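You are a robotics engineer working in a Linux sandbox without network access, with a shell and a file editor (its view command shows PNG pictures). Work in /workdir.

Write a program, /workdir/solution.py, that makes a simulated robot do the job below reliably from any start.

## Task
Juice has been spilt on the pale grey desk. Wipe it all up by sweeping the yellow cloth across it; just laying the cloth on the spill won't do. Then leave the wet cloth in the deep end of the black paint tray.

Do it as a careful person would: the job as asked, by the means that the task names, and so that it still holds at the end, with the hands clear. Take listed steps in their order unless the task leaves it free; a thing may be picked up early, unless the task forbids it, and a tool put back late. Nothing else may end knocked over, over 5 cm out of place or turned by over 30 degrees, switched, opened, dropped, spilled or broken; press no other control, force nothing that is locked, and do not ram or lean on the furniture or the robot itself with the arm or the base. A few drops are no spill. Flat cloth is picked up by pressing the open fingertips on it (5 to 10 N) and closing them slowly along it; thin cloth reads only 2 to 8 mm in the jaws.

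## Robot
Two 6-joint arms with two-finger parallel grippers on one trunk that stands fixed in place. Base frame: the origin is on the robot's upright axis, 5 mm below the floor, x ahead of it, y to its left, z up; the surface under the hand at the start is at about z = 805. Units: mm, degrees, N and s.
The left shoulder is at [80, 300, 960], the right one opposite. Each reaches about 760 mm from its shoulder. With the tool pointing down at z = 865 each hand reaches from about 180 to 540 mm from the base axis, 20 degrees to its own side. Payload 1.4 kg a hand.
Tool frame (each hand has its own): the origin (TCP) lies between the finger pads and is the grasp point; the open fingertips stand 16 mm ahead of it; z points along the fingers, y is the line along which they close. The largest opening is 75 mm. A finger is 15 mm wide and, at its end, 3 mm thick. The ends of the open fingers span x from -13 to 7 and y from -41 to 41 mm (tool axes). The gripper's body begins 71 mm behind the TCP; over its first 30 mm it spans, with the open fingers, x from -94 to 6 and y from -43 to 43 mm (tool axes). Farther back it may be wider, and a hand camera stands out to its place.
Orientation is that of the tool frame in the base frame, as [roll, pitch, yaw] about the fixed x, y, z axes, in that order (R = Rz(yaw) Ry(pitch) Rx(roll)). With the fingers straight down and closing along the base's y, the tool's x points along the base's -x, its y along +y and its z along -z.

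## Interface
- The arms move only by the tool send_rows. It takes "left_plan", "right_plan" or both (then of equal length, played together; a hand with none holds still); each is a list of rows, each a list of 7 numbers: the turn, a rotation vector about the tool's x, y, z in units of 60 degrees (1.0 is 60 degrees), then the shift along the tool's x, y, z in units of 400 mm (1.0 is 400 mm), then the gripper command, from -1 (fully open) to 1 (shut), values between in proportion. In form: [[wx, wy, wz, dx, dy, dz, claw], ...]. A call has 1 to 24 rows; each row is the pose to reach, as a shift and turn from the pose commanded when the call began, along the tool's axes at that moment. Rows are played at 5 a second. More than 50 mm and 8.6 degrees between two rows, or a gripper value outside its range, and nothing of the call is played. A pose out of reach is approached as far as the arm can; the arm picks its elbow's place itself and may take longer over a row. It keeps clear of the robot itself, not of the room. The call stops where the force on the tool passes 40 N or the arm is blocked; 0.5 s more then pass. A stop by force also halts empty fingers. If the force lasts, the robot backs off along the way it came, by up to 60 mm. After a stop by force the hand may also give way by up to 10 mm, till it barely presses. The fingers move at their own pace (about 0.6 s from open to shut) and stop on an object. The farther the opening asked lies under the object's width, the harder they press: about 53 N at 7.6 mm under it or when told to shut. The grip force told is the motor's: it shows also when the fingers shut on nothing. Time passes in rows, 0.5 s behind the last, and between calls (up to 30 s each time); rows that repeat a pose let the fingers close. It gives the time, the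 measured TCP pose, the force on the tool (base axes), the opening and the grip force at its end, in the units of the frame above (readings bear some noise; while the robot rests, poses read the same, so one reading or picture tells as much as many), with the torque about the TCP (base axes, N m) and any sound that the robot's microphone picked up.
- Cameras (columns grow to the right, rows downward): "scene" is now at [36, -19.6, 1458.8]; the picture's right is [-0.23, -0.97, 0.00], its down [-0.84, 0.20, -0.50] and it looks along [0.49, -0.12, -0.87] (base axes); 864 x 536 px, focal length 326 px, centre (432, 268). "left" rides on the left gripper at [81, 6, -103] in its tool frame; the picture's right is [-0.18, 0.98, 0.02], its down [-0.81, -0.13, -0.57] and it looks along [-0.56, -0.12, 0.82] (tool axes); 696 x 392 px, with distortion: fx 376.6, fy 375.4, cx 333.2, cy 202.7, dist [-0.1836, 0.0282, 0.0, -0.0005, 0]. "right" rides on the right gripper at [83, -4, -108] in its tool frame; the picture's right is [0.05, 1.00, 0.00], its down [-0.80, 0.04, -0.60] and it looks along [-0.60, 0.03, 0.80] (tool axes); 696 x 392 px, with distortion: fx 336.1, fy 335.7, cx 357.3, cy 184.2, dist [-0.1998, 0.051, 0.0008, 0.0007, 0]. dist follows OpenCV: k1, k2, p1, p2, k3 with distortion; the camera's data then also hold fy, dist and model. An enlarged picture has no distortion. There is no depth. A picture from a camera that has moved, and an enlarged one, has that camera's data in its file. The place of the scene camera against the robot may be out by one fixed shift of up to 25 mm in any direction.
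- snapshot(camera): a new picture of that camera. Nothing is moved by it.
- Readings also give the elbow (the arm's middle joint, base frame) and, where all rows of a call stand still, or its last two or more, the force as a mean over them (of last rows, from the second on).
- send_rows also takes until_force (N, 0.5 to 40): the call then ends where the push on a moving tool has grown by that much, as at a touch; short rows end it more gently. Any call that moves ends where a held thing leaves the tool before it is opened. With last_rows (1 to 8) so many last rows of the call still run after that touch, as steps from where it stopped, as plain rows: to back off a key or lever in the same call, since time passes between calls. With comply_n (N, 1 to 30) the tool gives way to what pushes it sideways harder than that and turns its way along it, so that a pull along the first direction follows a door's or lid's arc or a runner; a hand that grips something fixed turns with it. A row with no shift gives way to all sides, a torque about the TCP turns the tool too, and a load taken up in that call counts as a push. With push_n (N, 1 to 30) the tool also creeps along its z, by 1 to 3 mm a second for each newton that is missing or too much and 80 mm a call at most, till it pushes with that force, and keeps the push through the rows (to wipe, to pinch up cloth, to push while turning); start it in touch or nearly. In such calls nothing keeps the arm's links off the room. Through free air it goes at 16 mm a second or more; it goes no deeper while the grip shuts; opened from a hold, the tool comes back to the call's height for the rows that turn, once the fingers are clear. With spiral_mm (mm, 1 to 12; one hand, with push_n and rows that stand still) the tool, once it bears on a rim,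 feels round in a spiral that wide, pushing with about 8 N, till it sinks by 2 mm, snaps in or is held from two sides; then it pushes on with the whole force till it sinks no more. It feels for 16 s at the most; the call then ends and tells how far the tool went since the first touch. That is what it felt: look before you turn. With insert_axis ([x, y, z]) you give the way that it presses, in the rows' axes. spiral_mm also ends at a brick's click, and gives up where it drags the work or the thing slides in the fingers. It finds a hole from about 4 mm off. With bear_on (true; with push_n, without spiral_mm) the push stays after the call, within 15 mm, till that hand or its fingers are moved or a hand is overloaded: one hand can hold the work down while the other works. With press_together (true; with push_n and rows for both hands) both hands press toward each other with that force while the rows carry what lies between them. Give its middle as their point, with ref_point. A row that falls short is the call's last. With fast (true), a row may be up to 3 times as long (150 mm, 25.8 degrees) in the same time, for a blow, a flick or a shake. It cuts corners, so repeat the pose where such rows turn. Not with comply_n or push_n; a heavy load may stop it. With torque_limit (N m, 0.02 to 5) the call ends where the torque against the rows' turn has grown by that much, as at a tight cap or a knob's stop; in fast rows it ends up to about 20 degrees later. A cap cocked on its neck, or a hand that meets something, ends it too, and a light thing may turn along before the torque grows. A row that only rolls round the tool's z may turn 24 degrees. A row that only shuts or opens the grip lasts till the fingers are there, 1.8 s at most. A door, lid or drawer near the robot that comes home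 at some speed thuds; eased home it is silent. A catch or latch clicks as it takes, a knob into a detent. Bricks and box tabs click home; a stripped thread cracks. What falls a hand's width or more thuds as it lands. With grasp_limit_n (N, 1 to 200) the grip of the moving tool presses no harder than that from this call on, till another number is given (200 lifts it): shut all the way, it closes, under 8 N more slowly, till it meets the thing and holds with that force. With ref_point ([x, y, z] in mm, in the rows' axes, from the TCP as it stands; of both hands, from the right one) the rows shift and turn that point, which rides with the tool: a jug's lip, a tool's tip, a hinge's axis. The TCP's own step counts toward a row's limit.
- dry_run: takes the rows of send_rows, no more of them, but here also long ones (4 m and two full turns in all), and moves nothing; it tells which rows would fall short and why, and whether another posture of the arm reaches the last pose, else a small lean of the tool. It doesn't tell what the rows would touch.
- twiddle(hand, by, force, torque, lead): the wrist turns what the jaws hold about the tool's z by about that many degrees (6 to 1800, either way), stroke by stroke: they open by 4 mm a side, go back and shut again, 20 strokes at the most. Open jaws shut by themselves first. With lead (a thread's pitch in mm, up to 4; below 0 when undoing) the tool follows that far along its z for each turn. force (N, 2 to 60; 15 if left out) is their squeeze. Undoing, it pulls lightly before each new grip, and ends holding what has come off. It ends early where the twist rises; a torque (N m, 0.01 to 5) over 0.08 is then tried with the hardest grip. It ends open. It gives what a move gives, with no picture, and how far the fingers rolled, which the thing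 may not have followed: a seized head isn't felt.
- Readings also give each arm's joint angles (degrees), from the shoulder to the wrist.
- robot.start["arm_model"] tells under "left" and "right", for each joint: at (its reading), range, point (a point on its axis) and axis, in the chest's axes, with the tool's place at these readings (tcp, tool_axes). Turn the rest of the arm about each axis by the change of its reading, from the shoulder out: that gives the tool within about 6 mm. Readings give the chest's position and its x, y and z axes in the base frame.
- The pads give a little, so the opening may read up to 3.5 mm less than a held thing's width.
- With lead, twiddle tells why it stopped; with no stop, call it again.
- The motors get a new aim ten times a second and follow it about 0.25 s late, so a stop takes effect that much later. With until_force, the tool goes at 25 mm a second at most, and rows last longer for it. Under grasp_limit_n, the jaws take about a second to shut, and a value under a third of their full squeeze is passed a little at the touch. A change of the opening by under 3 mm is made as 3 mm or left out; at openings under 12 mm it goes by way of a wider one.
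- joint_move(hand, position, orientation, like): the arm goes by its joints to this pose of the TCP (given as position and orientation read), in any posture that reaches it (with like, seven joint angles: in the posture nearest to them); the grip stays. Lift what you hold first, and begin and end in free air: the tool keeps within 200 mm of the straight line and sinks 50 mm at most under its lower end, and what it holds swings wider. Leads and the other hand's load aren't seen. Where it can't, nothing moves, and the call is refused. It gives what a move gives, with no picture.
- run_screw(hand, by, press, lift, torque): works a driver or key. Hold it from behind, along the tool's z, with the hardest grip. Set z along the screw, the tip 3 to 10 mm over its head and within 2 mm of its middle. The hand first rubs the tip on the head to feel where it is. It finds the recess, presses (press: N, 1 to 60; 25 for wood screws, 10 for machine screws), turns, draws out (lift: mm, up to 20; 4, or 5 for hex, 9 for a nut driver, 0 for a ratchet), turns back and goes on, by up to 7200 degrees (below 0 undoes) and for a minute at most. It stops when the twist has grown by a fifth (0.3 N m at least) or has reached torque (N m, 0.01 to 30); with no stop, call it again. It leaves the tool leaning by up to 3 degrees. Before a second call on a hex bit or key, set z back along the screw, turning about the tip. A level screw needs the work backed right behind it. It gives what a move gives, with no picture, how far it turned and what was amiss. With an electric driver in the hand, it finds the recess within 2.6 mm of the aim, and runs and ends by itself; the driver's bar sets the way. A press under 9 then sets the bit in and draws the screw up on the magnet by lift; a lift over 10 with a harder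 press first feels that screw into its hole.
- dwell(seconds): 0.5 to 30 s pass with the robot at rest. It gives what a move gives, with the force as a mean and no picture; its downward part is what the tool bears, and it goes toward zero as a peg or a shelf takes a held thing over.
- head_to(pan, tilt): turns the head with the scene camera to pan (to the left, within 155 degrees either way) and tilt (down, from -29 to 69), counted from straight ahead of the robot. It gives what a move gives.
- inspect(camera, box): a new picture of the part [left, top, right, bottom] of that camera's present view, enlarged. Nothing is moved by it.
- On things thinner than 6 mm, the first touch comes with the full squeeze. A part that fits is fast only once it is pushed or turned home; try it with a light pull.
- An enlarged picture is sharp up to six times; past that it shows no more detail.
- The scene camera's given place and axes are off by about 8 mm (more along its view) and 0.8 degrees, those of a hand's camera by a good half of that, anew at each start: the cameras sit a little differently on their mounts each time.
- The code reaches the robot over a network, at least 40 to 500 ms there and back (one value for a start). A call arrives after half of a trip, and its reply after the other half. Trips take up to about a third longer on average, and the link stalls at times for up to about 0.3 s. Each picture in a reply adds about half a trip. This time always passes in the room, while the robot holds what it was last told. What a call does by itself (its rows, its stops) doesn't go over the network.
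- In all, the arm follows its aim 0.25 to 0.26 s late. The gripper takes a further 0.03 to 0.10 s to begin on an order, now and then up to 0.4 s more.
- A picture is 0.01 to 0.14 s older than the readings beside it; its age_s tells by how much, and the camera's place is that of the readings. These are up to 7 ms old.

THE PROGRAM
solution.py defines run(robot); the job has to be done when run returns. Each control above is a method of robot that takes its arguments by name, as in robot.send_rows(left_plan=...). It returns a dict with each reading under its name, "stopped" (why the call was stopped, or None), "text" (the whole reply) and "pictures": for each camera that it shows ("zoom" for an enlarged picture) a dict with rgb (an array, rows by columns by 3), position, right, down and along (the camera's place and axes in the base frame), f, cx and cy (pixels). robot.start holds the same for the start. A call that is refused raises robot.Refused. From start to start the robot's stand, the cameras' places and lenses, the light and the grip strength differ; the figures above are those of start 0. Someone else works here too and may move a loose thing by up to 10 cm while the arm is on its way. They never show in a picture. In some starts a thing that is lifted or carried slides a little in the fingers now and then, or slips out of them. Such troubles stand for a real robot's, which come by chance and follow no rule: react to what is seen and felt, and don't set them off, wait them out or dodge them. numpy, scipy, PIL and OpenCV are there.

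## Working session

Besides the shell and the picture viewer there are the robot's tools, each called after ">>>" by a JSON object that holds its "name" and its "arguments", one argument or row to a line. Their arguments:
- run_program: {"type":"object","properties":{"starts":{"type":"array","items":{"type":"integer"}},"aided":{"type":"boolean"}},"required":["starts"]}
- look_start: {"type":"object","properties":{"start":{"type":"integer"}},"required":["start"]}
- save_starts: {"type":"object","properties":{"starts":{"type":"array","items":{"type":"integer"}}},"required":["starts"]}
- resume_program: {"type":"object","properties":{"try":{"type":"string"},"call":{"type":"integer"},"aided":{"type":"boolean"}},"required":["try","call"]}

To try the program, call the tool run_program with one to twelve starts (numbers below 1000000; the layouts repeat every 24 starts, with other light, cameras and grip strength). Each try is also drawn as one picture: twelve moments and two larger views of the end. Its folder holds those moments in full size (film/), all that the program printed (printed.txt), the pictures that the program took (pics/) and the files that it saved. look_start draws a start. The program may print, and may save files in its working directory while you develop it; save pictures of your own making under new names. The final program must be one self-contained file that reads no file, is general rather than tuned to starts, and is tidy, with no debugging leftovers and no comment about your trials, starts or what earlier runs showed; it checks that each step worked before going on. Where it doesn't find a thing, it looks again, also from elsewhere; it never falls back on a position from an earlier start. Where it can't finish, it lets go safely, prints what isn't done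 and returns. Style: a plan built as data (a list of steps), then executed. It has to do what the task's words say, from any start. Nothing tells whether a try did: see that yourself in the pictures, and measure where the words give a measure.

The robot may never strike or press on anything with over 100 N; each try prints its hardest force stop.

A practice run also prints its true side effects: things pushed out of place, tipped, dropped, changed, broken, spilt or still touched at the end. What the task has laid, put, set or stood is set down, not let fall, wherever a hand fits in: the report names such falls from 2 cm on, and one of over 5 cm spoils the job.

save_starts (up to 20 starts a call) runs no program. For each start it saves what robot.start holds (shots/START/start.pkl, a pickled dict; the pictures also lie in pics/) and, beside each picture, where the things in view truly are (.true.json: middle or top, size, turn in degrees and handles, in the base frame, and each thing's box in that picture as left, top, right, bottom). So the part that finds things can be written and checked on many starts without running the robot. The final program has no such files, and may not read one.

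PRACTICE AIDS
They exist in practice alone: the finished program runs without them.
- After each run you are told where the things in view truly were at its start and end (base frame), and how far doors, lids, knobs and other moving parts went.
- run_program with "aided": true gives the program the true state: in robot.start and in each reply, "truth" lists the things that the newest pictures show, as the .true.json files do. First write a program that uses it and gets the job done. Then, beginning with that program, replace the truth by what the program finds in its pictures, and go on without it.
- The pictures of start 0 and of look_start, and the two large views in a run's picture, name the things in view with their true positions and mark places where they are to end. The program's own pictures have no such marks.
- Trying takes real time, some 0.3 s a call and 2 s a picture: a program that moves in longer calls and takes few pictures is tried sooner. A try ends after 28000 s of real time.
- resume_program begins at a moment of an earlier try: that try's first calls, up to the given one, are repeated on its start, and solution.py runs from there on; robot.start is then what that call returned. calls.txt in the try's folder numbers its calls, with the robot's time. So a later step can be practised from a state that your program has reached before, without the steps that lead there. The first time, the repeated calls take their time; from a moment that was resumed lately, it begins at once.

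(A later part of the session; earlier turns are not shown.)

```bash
            length, gap = int(1.6 * TRAY_HALF[1 - axis] / cell) | 1, round(4 / cell)
            lines = cv2.blur(turned, (length, 1) if axis == 0 else (1, length))
            drop = np.roll(lines, gap, axis) - np.roll(lines, -gap, axis)
            halves = np.arange(int(0.91 * TRAY_HALF[axis] / cell), int(1.12 * TRAY_HALF[axis] / cell) + 1)
            sides = np.array([np.roll(drop, -k, axis) - np.roll(drop, k, axis) for k in halves])
            score += sides.max(0)
            sizes.append((halves * cell, sides))
        score[np.any(np.abs(places - WORK_CENTRE) > WORK_HALF - 110, -1)] = 0
        score[np.linalg.norm(places - around, axis=-1) > extent - 200] = 0
        i, j = np.unravel_index(score.argmax(), score.shape)
        return float(score[i, j]), heading, places[i, j], np.array([h[s[:, i, j].argmax()] for h, s in sizes])

    _, heading, centre, _ = max(fit(heading, WORK_CENTRE, 780, 5.0) for heading in range(0, 180, 4))
    score, heading, centre, half = max(fit(heading + turn, centre, 230, 2.0) for turn in range(-3, 4))
    # On the sides that face the camera the outline is the tray's foot, not its rim.
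    offset = frame(heading) @ (centre - view.eye[:2])
    outline = np.array([half + offset, half - offset])
    rim = np.minimum(outline, outline * (1 + TRAY_HEIGHT / (view.eye[2] - view.z)) + TRAY_TAPER)
    centre, half = view.eye[:2] + (rim[0] - rim[1]) / 2 @ frame(heading), rim.mean(0)
    ribs = np.abs(cv2.GaussianBlur(view.light, (0, 0), 0.7) - cv2.GaussianBlur(view.light, (0, 0), 2.0))
    ribs[view.depth(view.yellow()) > -8] = 0
    end = grid_of(np.linspace(0.42, 0.72, 30), np.linspace(-0.5, 0.5, 50)) * half @ frame(heading)
    ahead, behind = (np.minimum(view.sample(ribs, centre + way * end), 0.02).mean() for way in (1, -1))
    if score < 2.8 or max(ahead, behind) < 1.4 * min(ahead, behind):
        return None
    return Tray(centre, half, heading + (180 if ahead > behind else 0))


def find_tip(opened, shut, outward):
    """The point of the dark wedge that appears when the fingers shut."""
    wedges = shut.patches(ndimage.binary_opening((shut.light < 0.55) & (opened.light > 0.7), iterations=2), 200)
    if not wedges:
        return None
    points = shut.xy[wedges[0]]
    return points[np.argmax(points @ outward)]


# ---------------------------------------------------------------- moving

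class Arm:
    """One arm; it keeps track of the pose last commanded, from which rows are counted."""

    def __init__(self, robot, side):
        self.robot, self.side, self.reading = robot, side, robot.start
        self.axes = self.measured_axes()
        self.aim = np.array([*self.read("position"), heading_of(-self.axes[:, 0]), 0.0])
        self.claw = OPEN
        self.offset = np.zeros(2)  # from the scene camera's places to this arm's readings
        self.load = None  # outline of the held cloth, along and across the heading

    def read(self, name):
        return np.array(self.reading[f"{self.side}_{name}"], float)

    def measured_axes(self):
        return Rotation.from_euler("xyz", self.read("orientation"), degrees=True).as_matrix()

    @property
    def place(self):
        return self.aim[:2] - self.offset

    def reach(self, places):
        return np.linalg.norm(places + self.offset - PIVOT[self.side], axis=-1)

    def bearing(self, place):
        return heading_of(place + self.offset - PIVOT[self.side])

    def pose(self, place, z, heading, pitch=PITCH):
        return np.array([*(place + self.offset), z, heading, pitch])

    def lean(self, pose):
        return attitude(self.side, pose)[1]

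    def at_height(self, z):
        return np.array([*self.aim[:2], z, *self.aim[3:]])

    def play(self, poses, claws=None, push=None):
        """One call: a row for each pose, pressing straight down with the push if one is given."""
        claws = [self.claw] * len(poses) if claws is None else claws
        attitudes = [attitude(self.side, pose)[0] for pose in poses]
        rows = [np.r_[Rotation.from_matrix(self.axes.T @ axes).as_rotvec(degrees=True) / 60,
                      self.axes.T @ (pose - self.aim)[:3] / 400, claw].tolist()
                for pose, axes, claw in zip(poses, attitudes, claws)]
        options = {} if push is None else {"push_n": push, "insert_axis": (-self.axes[2]).tolist()}
        self.reading = self.robot.send_rows(**{f"{self.side}_plan": rows}, **options)
        self.aim, self.axes, self.claw = poses[-1].copy(), attitudes[-1], float(claws[-1])
        astray = np.linalg.norm((self.read("position") - self.aim[:3])[:2]) > 35
        if self.reading["stopped"] or astray:
            self.axes = self.measured_axes()
            self.aim[:4] = [*self.read("position"), heading_of(-self.axes[:, 0])]
        if self.load is not None and self.read("width") < LEAST_GRIP:
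            self.load = None
            raise Setback(f"the cloth left the {self.side} hand")
        if self.reading["stopped"] or astray:
            raise Setback(f"the {self.side} arm did not get to its goal ({self.reading['stopped'] or 'it fell short'})")

    def move(self, *goals, step=45.0, push=None):
        """Go through the goals on straight lines, in rows of at most the step and 7 degrees."""
        first = Rotation.from_matrix(self.axes.T @ attitude(self.side, self.aim)[0]).as_rotvec(degrees=True)
        if np.linalg.norm(first) > 1.5:
            self.turn_in_place(first)
        poses, here = [], self.aim
        for goal in np.array(goals, float):
            count = max(1, int(np.ceil(np.linalg.norm((goal - here)[:3]) / step)))
            for _ in range(4):
                leg = np.linspace(here, goal, count + 1)
                turns = Rotation.from_matrix([attitude(self.side, pose)[0] for pose in leg])
                sharpest = np.degrees((turns[:-1].inv() * turns[1:]).magnitude().max())
                if sharpest <= 7.0:
                    break
                count = int(np.ceil(count * sharpest / 6.8))
            poses += list(leg[1:])
            here = goal
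        for start in range(0, len(poses), 24):
            self.play(poses[start:start + 24], push=push)

    def turn_in_place(self, turn):
        """Bring the tool back to the attitude of its pose after a call that was cut short."""
        shares = np.linspace(0, 1, int(np.linalg.norm(turn) / 7) + 2)[1:]
        rows = [[*(share * turn / 60).tolist(), 0.0, 0.0, 0.0, self.claw] for share in shares]
        self.reading = self.robot.send_rows(**{f"{self.side}_plan": rows})
        self.axes = attitude(self.side, self.aim)[0]

    def set_claw(self, claw, rows=1, push=None):
        self.play([self.aim] * rows, np.linspace(self.claw, claw, rows + 1)[1:], push)

    def press(self, push):
        """Creep down until the hand sinks no farther."""
        for _ in range(8):
            before = self.read("position")[2]
            self.play([self.aim] * 6, push=push)
            if before - self.read("position")[2] < 3.0:
                return
        raise Setback(f"the {self.side} hand felt nothing under it")

    def rise(self, z):
        """Go straight up to z. Pressing leaves the command deeper than is known, so it is read anew."""
        for _ in range(3):
            if self.read("position")[2] > z - 20:
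                break
            self.move(self.at_height(self.aim[2] + z - self.read("position")[2] + 8), step=25.0)
            self.aim[2] = self.read("position")[2] + 3

    def park(self, safe_z):
        if np.linalg.norm(self.aim - PARKED[self.side]) > 1:
            self.rise(safe_z)
            self.move(PARKED[self.side])


class Job:
    """The robot and what it has found out so far."""

    def __init__(self, robot):
        self.robot = robot
        self.arms = [Arm(robot, "right"), Arm(robot, "left")]
        self.desk, self.desk_felt = NOMINAL_DESK, False
        self.gaze = self.scene = self.overview = None
        self.spill = self.wet = self.cloth = self.tray = self.room = None
        self.sweep_headings = []

    @property
    def holder(self):
        return next((arm for arm in self.arms if arm.load is not None), None)

    def nearest_arm(self, place):
        return min(self.arms, key=lambda arm: arm.reach(place))

    def photo(self, centre, half, z, gaze=GAZES[0]):
        """An enlarged scene picture of a level rectangle."""
        if gaze != self.gaze:
            self.robot.head_to(pan=gaze[0], tilt=gaze[1])
            self.gaze, self.scene = gaze, self.robot.snapshot(camera="scene")["pictures"]["scene"]
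        corners = centre[:2] + grid_of([-1, 1], [-1, 1]).reshape(4, 2) * half
        size = np.shape(self.scene["rgb"])[1::-1]
        pixels = np.clip(project(self.scene, np.c_[corners, np.full(4, z)]), 0, size)
        if np.ptp(pixels, axis=0).min() < 20:
            raise Setback("the place to look at is outside the picture")
        box = np.r_[pixels.min(0), pixels.max(0)].round().astype(int).tolist()
        return self.robot.inspect(camera="scene", box=box)["pictures"]["zoom"]

    def close_up(self, centre, half, z, gaze=GAZES[0]):
        return TopView(self.photo(centre, half, z, gaze), centre, half, z, cell=1.0)

    def look(self, gaze=GAZES[0]):
        self.overview = self.photo(WORK_CENTRE, WORK_HALF, self.desk + TRAY_HEIGHT / 2, gaze)

    def view(self, height):
        return TopView(self.overview, WORK_CENTRE, WORK_HALF, self.desk + height)

    def search(self, name, finder, height):
        """Find a thing in the latest overview, or else in new ones with the head turned."""
        for gaze in [None, *GAZES]:
            if gaze is not None:
                self.look(gaze)
            found = finder(self.view(height))
            if found is not None:
                return found
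        raise Setback(f"the {name} is not seen")

    def park_empty_hands(self):
        for arm in self.arms:
            if arm.load is None:
                arm.park(self.desk + HOVER_HEIGHT)

    def crowding(self, points):
        """How far points of the hand or cloth come too near the tray and the other things."""
        intrusion = np.maximum(20 - np.minimum(self.room.gap(points), 10 - self.tray.depth(points)), 0)
        return intrusion.max(-1) + 4 * intrusion.mean(-1)

    def free_spot(self, outline, penalty):
        """The place on the desk where an outline has room and the penalty is least, and its cost."""
        places = self.room.view.xy[::6, ::6].reshape(-1, 2)
        places = places[(self.room.margin(places) > 45) & (self.room.gap(places) > 20)]
        if not len(places):
            raise Setback("there is no free place on the desk")
        points = places[:, None] + outline
        costs = self.crowding(points) + np.maximum(15 - self.room.margin(points), 0).max(-1) + penalty(places)
        return costs.min(), places[costs.argmin()]


# ---------------------------------------------------------------- choosing grips and paths

def squeezed(cloth, place, heading):
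    """The cloth's outline about the hand, once the jaws have gathered it."""
    points = (cloth.thinned(14.0) - place) @ frame(heading).T
    points[:, 1] = np.sign(points[:, 1]) * np.maximum(np.abs(points[:, 1]) - 22, 0.6 * np.abs(points[:, 1]))
    return points


def choose_grip(job, arm):
    """A pose over the thick middle of the cloth, with the jaws closing across its length."""
    cloth, choices = job.cloth, []
    places = cloth.thinned(8.0)
    central = 0.6 * np.linalg.norm(places - cloth.centre, axis=-1) - np.minimum(cloth.depth(places), 40)
    for turn in range(-80, 81, 10):
        heading = arm.bearing(cloth.centre) + turn
        jaws = places[:, None] + JAW_LINE @ frame(heading)
        costs = central + 1.5 * np.std(cloth.points @ direction(heading + 90)) + 0.002 * turn ** 2
        costs += 4 * np.maximum(16 - np.abs(job.tray.depth(jaws) - 5), 0).max(-1)
        costs += 0.6 * arm.lean(arm.pose(cloth.centre, job.desk + TOUCH_HEIGHT, heading, 28.0))
        if job.tray.depth(cloth.centre) < 0:
            costs += 0.3 * job.crowding(places[:, None] + HAND_OUTLINE @ frame(heading))
            costs += 2 * np.maximum(12 - job.room.margin(jaws), 0).max(-1)
        choices.append((costs.min(), heading, places[costs.argmin()]))
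    _, heading, place = min(choices)
    poses = [arm.pose(place, job.desk + TOUCH_HEIGHT, heading, pitch) for pitch in np.arange(PITCH, 33.0, 2.0)]
    return next((pose for pose in poses if arm.lean(pose) == 0), poses[-1])


def strokes(wet, load, heading, way):
    """A zigzag across the wet points, square to the heading, that begins with the cloth on dry desk."""
    axes = frame(heading) * [[1], [way]]
    local = wet @ axes.T
    middle, half = (local.max(0) + local.min(0)) / 2, np.ptp(local, axis=0) / 2
    width, length = max(half[0] - 22, 6), max(half[1] + 10, 30)
    lanes = np.linspace(-width, width, int(np.ceil(width / 12)) + 1)
    path = [(0, -half[1] - (way * load[:, 1]).max() - 15), (0, length)]
    for lane in lanes:
        path += [(lane, length), (lane, -length), (lane, length)] if lane == lanes[0] else [(lane, -length), (lane, length)]
    return (middle + np.array([*path, (0, -length)])) @ axes


def choose_sweep(job, arm):
    """The heading and zigzag that keep the cloth and the hand farthest from everything else."""
    outline, choices = np.vstack([arm.load, HAND_OUTLINE]), []
    for turn in range(-90, 91, 10):
        heading = arm.bearing(job.wet.mean(0)) + turn
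        for way in (1, -1):
            path = strokes(job.wet, arm.load, heading, way)
            crowding = job.crowding(path[:, None] + outline @ frame(heading))
            farthest = path[arm.reach(path).argmax()]
            cost = crowding.max() + crowding.mean() + 2 * max(45 - job.room.margin(path).min(), 0)
            cost += 0.5 * arm.lean(arm.pose(farthest, job.desk + TOUCH_HEIGHT, heading))
            cost += 0.05 * abs(heading - arm.aim[3]) + 8 * sum(abs(heading - used) < 15 for used in job.sweep_headings)
            choices.append((cost, heading, way, path))
    _, heading, _, path = min(choices)
    return heading, path


def choose_bed(tray, arm):
    """The place and heading of the hand that put the held cloth lengthwise into the deep end."""
    choices = []
    for turn in range(-85, 86, 5):
        heading = arm.bearing(tray.well) + turn
        local = arm.load @ frame(heading) @ frame(tray.heading).T
        across, along = np.ptp(local, axis=0)
        middle = np.clip((local.max(0) + local.min(0) + 2 * local.mean(0)) / 4, (-8, -45), (14, 45))
        cost = across + 2 * max(along - 2 * tray.half[1] + 60, 0) + 0.1 * abs(turn)
        choices.append((cost, heading, tray.well - middle @ frame(tray.heading)))
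    _, heading, place = min(choices)
    return place, heading


# ---------------------------------------------------------------- handling the cloth

def survey(job):
    """With the empty hands out of the way, see where the cloth, the tray and the other things are now."""
    job.park_empty_hands()
    job.look()
    job.room = Room(job.view(0.0), job.spill)
    job.tray = job.search("tray", find_tray, TRAY_HEIGHT)
    job.cloth = job.search("cloth", find_cloth, CLOTH_HEIGHT)


def cloth_has_stayed(job):
    """Whether the yellow that shows around the hovering hand is where the cloth was seen."""
    job.look()
    view = job.view(CLOTH_HEIGHT)
    parts = [view.xy[part] for part in view.patches(view.yellow(), 2500)]
    near = [points for points in parts if job.cloth.depth(points).max() > -30]
    if not near:
        return False
    points = np.vstack(near)
    return len(points) > 0.4 * len(job.cloth.points) and np.mean(job.cloth.depth(points) > -6) > 0.94


def pinch(job, arm):
    """Press the open fingertips on the cloth, close them slowly and lift."""
    if arm.reach(job.cloth.centre) > DESK_REACH + 40:
        raise Setback("the cloth lies out of reach")
    grip = choose_grip(job, arm)
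    place, heading = grip[:2] - arm.offset, grip[3]
    in_tray = job.tray.depth(place) > -20
    arm.claw = OPEN
    arm.move(grip + [0, 0, HOVER_HEIGHT - TOUCH_HEIGHT, 0, 0])
    if not cloth_has_stayed(job):
        raise Setback("the cloth is no longer where it was seen")
    arm.move(arm.at_height(job.desk + CARRY_HEIGHT), step=30.0)
    if not in_tray:
        arm.move(grip, step=16.0)
    arm.press(PINCH_PUSH)
    arm.play([arm.aim] * 10, np.minimum(np.linspace(OPEN, SHUT + 0.5, 11)[1:], SHUT), PINCH_PUSH)
    felt = arm.read("position")[2] - TOUCH_HEIGHT
    if arm.read("width") < LEAST_GRIP:
        raise Setback("the jaws shut on nothing")
    if not in_tray and not job.desk_felt:
        job.desk, job.desk_felt = felt, True
    arm.load = squeezed(job.cloth, place, heading)
    arm.rise(job.desk + (HOVER_HEIGHT if in_tray else CARRY_HEIGHT))


def carry(job, arm, place, heading, pitch=PITCH):
    """Take the cloth to over a place: low over bare desk, higher where something is in the way."""
    way = np.linspace(arm.place, place, 20)
    blocked = job.tray.depth(way).max() > -45 or job.room.gap(way).min() < 30
    z = job.desk + (HOVER_HEIGHT if blocked else CARRY_HEIGHT)
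    arm.rise(z)
    arm.move(arm.pose(place, z, heading, pitch), step=32.0)


def lay_down(job, arm, floor=0.0):
    """Lower the cloth until it rests, let go of it and draw the hand up."""
    arm.move(arm.at_height(job.desk + floor + TOUCH_HEIGHT + 2), step=20.0)
    arm.load = None
    arm.set_claw(AJAR, rows=4)
    arm.rise(job.desk + HOVER_HEIGHT)


def pass_over(job, giver, taker):
    """Lay the cloth on bare desk where the other hand reaches it."""
    def stretch(places):
        return sum(0.3 * np.maximum(arm.reach(places) - EASY_REACH, 0) for arm in (giver, taker))

    between = job.free_spot(np.zeros((1, 2)), stretch)[1]
    choices = []
    for heading in np.linspace(giver.bearing(between), taker.bearing(between), 7)[1:-1]:
        cost, place = job.free_spot(np.vstack([giver.load, 1.4 * JAW_LINE]) @ frame(heading), stretch)
        choices.append((cost + 0.3 * abs(heading - taker.bearing(place)), heading, place))
    _, heading, place = min(choices)
    carry(job, giver, place, heading)
    lay_down(job, giver)


def take_cloth_for(job, goal, farthest):
    """Get the cloth into a hand that reaches the goal, by way of the desk if it has to change hands."""
    able = [arm for arm in job.arms if arm.reach(goal) <= farthest] or [job.nearest_arm(goal)]
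    for _ in range(2):
        if job.holder is not None and job.holder not in able:
            pass_over(job, job.holder, able[0])
        if job.holder is None:
            survey(job)
            near = [arm for arm in able if arm.reach(job.cloth.centre) <= DESK_REACH] or job.arms
            pinch(job, min(near, key=lambda arm: arm.reach(job.cloth.centre)))
    if job.holder not in able:
        raise Setback("the cloth did not get into a hand that reaches")


def sight_fingertips(job, arm):
    """Show the fingertips to the scene camera against bare desk, and note how far off it sees them."""
    for ahead in (430.0, 470.0, 390.0):
        wish = np.array([ahead, job.spill.centre[1] / 2])
        backdrop = job.free_spot(grid_of([-40, 0, 40], [-40, 0, 40]).reshape(-1, 2),
                                 lambda places: 0.3 * np.linalg.norm(places - wish, axis=-1))[1]
        eye, z = job.room.view.eye, job.desk + HOVER_HEIGHT - 20
        place = eye[:2] + (backdrop - eye[:2]) * (eye[2] - z + TIP_IN_TOOL[2]) / (eye[2] - job.desk)
        arm.claw = OPEN
        arm.move(arm.pose(place, z, 0.6 * arm.bearing(place), 0.0))
        opened = job.photo(place, 85.0, z - TIP_IN_TOOL[2])
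        arm.set_claw(SHUT)
        shut = job.photo(place, 85.0, z - TIP_IN_TOOL[2])
        axes = arm.measured_axes()
        tip = arm.read("position") + axes @ TIP_IN_TOOL
        views = [TopView(picture, tip, 70.0, tip[2], cell=1.0) for picture in (opened, shut)]
        seen = find_tip(*views, unit(eye[:2] - tip[:2]) + 0.7 * unit(axes[:2, 0]))
        if seen is not None and np.linalg.norm(tip[:2] - seen) < 60:
            arm.offset = tip[:2] - seen
            return
    raise Setback(f"the {arm.side} fingertips are not seen")


def juice_left(job, gaze):
    """The places at and around the spill that still have the colour of juice."""
    half = np.ptp(job.spill.points, axis=0) / 2 + 55
    view = job.close_up(job.spill.centre, half, job.spill.view.z, gaze)
    stains = view.patches(view.amber(0.15) & (job.spill.depth(view.xy) > -25), 12)
    return view.xy[np.any(stains, axis=0)] if stains else None


# ---------------------------------------------------------------- the steps and their checks

def locate_spill(job):
    job.look()
    job.spill = job.search("spill", find_spill, 0.0)
    job.wet = job.spill.points
    job.room = Room(job.view(0.0), job.spill)
    job.tray = job.search("tray", find_tray, TRAY_HEIGHT)


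def sight_hands(job):
    for arm in job.arms:
        job.park_empty_hands()
        sight_fingertips(job, arm)


def take_cloth_for_spill(job):
    take_cloth_for(job, job.spill.centre, DESK_REACH)


def sweep(job):
    arm = job.holder
    job.look()
    job.tray = find_tray(job.view(TRAY_HEIGHT)) or job.tray
    heading, path = choose_sweep(job, arm)
    job.sweep_headings.append(heading)
    carry(job, arm, path[0], heading)
    poses = [arm.pose(place, job.desk + TOUCH_HEIGHT - 10, heading) for place in path]
    arm.move(poses[0], step=20.0)
    arm.move(poses[0], *poses, step=18.0, push=WIPE_PUSH)
    aside = job.spill.centre + 200 * unit(PIVOT[arm.side] * [0, 1]) - [50, 0]
    heading = (heading + arm.bearing(aside)) / 2
    place = job.free_spot(arm.load @ frame(heading), lambda places: 0.4 * np.linalg.norm(places - aside, axis=-1))[1]
    carry(job, arm, place, heading)


def take_cloth_for_tray(job):
    if job.holder is not None:
        job.look()
        job.tray = find_tray(job.view(TRAY_HEIGHT)) or job.tray
    take_cloth_for(job, job.tray.well, TRAY_REACH)


def lay_in_tray(job):
    arm = job.holder
    for _ in range(3):
        carry(job, arm, *choose_bed(job.tray, arm), TRAY_PITCH)
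        job.look()
        tray = find_tray(job.view(TRAY_HEIGHT))
        if tray is None or np.all(np.abs(job.tray.local(tray.well) - job.tray.local(job.tray.well)) < (10, 25)):
            break
        job.tray = tray
        if arm is not job.nearest_arm(tray.well) and arm.reach(tray.well) > TRAY_REACH:
            raise Setback("the tray is no longer where it was seen")
    lay_down(job, arm, floor=5.0)


def check_hands_clear(job):
    for arm in job.arms:
        if np.linalg.norm(arm.read("position") - PARKED[arm.side][:3]) > 40:
            raise Setback(f"the {arm.side} hand is not clear of the desk")


def check_spill_in_reach(job):
    if job.nearest_arm(job.spill.centre).reach(job.spill.centre) > DESK_REACH:
        raise Setback("the spill lies out of reach")


def check_hands_agree(job):
    if np.linalg.norm(job.arms[0].offset - job.arms[1].offset) > 40:
        raise Setback("the two hands disagree on where the scene camera is")


def check_cloth_held(job):
    if job.holder is None or job.holder.read("width") < LEAST_GRIP:
        raise Setback("no hand holds the cloth")


def check_desk_dry(job):
    for gaze in (GAZES[0], SIDE_GAZE):
        wet = juice_left(job, gaze)
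        if wet is not None:
            job.wet = wet
            raise Setback(f"about {len(wet)} square mm of juice are still seen")


def check_cloth_in_well(job):
    survey(job)
    tray, view = job.tray, job.view(TRAY_HEIGHT)
    over_rim = np.mean(tray.depth((find_cloth(view) or job.cloth).points) < 2)
    local = tray.local(job.cloth.points)
    on_ramp = np.mean(local[:, 0] < WELL_START * tray.half[0])
    if over_rim > 0.03 or on_ramp > 0.15:
        raise Setback(f"{over_rim:.0%} of the cloth is seen outside the rim and {on_ramp:.0%} short of the deep end")


Step = namedtuple("Step", "name act check retry_from")

PLAN = [
    Step("clear the view", Job.park_empty_hands, check_hands_clear, "clear the view"),
    Step("find the spill", locate_spill, check_spill_in_reach, "find the spill"),
    Step("match the camera to the hands", sight_hands, check_hands_agree, "match the camera to the hands"),
    Step("pick up the cloth", take_cloth_for_spill, check_cloth_held, "pick up the cloth"),
    Step("wipe up the juice", sweep, check_desk_dry, "pick up the cloth"),
    Step("get the cloth ready for the tray", take_cloth_for_tray, check_cloth_held, "get the cloth ready for the tray"),
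    Step("lay the cloth in the deep end", lay_in_tray, check_cloth_in_well, "get the cloth ready for the tray"),
    Step("stand clear of a dry desk", Job.park_empty_hands, check_desk_dry, "pick up the cloth"),
]


def let_go_safely(job):
    """Set a held cloth down and park the hands, as far as they will go."""
    for arm in job.arms:
        try:
            if arm.load is not None:
                heading = arm.aim[3]
                place = job.free_spot(arm.load @ frame(heading),
                                      lambda places: 0.3 * np.linalg.norm(places - arm.place, axis=-1))[1]
                carry(job, arm, place, heading)
                lay_down(job, arm)
            arm.park(job.desk + HOVER_HEIGHT)
        except (Setback, job.robot.Refused) as trouble:
            print(f"The {arm.side} hand could not be cleared: {trouble}.")


def run(robot):
    job, names, setbacks, index = Job(robot), [step.name for step in PLAN], Counter(), 0
    while index < len(PLAN):
        step = PLAN[index]
        try:
            step.act(job)
            step.check(job)
            index += 1
        except (Setback, robot.Refused) as trouble:
            print(f"Setback in '{step.name}': {trouble}.")
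            setbacks[step.name] += 1
            if setbacks[step.name] >= TRIES:
                let_go_safely(job)
                print("Not done: " + "; ".join(names[index:]) + ".")
                return
            index = names.index(step.retry_from)
    print("Done: no juice is seen on the desk, and the cloth lies in the tray's deep end.")
E
cat > t1.py <<'E'
from dev import *
import time,main
from main import *
class Rb: pass
ims=[]
for s in D:
    rb=Rb();rb.start=start(s);job=Job(rb)
    job.overview=loadpic(sorted(glob.glob(f'runs/006_start{s}/pics/*scene.png'))[-1])
    t=[time.process_time()]
    v=job.view(0);job.spill=find_spill(v);job.wet=job.spill.points;t.append(time.process_time())
    job.room=Room(v,job.spill);t.append(time.process_time());job.tray=find_tray(job.view(64));t.append(time.process_time());job.cloth=find_cloth(job.view(20))
    R,L=job.arms;g=choose_grip(job,L);L.load=squeezed(job.cloth,g[:2],g[3]);L.aim=g;t.append(time.process_time())
    h,path=choose_sweep(job,L);t.append(time.process_time())
    got=[];main.carry=lambda j,a,p,h:got.append((p,h));main.lay_down=lambda *a:0
    pass_over(job,L,R);t.append(time.process_time())
    print(s,job.spill.centre.round(),len(job.wet)*4,'grip',g.round(),'sweep',round(h),round(float(job.crowding(path[:,None]+L.load@frame(h)).max())),'well',job.tray.well.round(),L.reach(job.tray.well).round(),'relay',got[0][0].round(),round(got[0][1]),R.reach(got[0][0]).round(),np.diff(t).round(2))
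    im=show(v);im[job.room.gaps<0,2]=255;im[job.room.margins<0,0]=200
    for q in path:
        for p in q+np.vstack([L.load,HAND_OUTLINE])@frame(h): cv2.circle(im,px(v,p),0,(0,120,0),-1)
    cv2.polylines(im,[np.array([px(v,p) for p in path])],False,(0,0,0),1)
    cv2.polylines(im,[np.array([px(v,p) for p in g[:2]+JAW_LINE@frame(g[3])])],False,(255,0,0),2)
    cv2.polylines(im,[cv2.convexHull(np.array([px(v,p) for p in got[0][0]+L.load@frame(got[0][1])]))],True,(255,0,255),1)
    cv2.circle(im,px(v,job.tray.well),3,(0,255,0),-1)
    ims.append(im[:,30:550])
mont(ims,'view/a.png',3,1,D)
E
python3 t1.py
```

```text
0 [511. 126.] 5448 grip [376. 304. 825. -40.  14.] sweep -81 30 well [493. -89.] 582.0 relay [446.  72.] 32 536.0 [0.07 0.03 0.36 0.04 0.01 0.06]
2 [430.  22.] 5316 grip [400. 152. 825. -40.  14.] sweep -17 0 well [ 392. -191.] 592.0 relay [734. -96.] -13 704.0 [0.04 0.02 0.43 0.05 0.02 0.01]
3 [478. 125.] 5636 grip [400. 336. 825. -25.  14.] sweep -73 25 well [477. -96.] 575.0 relay [422.  60.] 31 511.0 [0.04 0.03 0.39 0.04 0.01 0.06]
6 [435. -43.] 5544 grip [360. 240. 825. -31.  14.] sweep -92 7 well [ 375. -256.] 639.0 relay [386.   0.] 28 443.0 [0.04 0.03 0.43 0.04 0.01 0.08]
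7 [540.  87.] 5708 grip [536. 256. 825.  15.  14.] sweep -14 15 well [ 490. -123.] 603.0 relay [470.  36.] 28 530.0 [0.04 0.03 0.35 0.04 0.01 0.05]
9 [523.  37.] 5400 grip [536. 224. 825. -50.  14.] sweep -70 41 well [ 477. -164.] 624.0 relay [446.  12.] 28 496.0 [0.04 0.03 0.43 0.04 0.01 0.07]
12 [538. 111.] 6124 grip [488. 240. 825. -28.  14.] sweep -92 37 well [ 533. -115.] 629.0 relay [482.  84.] 28 571.0 [0.04 0.03 0.35 0.04 0.02 0.05]
13 [494.  10.] 5624 grip [456. 232. 825. -21.  14.] sweep -94 33 well [ 449. -204.] 637.0 relay [410. -12.] 28 453.0 [0.04 0.03 0.46 0.04 0.01 0.09]
16 [502.  65.] 4756 grip [408. 288. 825. -34.  14.] sweep -98 30 well [ 455. -149.] 598.0 relay [398.   0.] 28 452.0 [0.04 0.03 0.37 0.04 0.01 0.04]
17 [466. 146.] 4604 grip [416. 376. 825. -54.  14.] sweep -81 21 well [445. -69.] 533.0 relay [362.  84.] 34 489.0 [0.04 0.03 0.39 0.04 0.01 0.05]
19 [510.  54.] 5208 grip [384. 224. 825.  -6.  14.] sweep -99 42 well [ 460. -159.] 609.0 relay [410.   0.] 28 461.0 [0.04 0.03 0.45 0.04 0.01 0.06]
21 [486.  30.] 4884 grip [456. 248. 825. -49.  14.] sweep -82 20 well [ 529. -292.] 755.0 relay [410.   0.] 28 461.0 [0.04 0.03 0.36 0.04 0.01 0.09]
```

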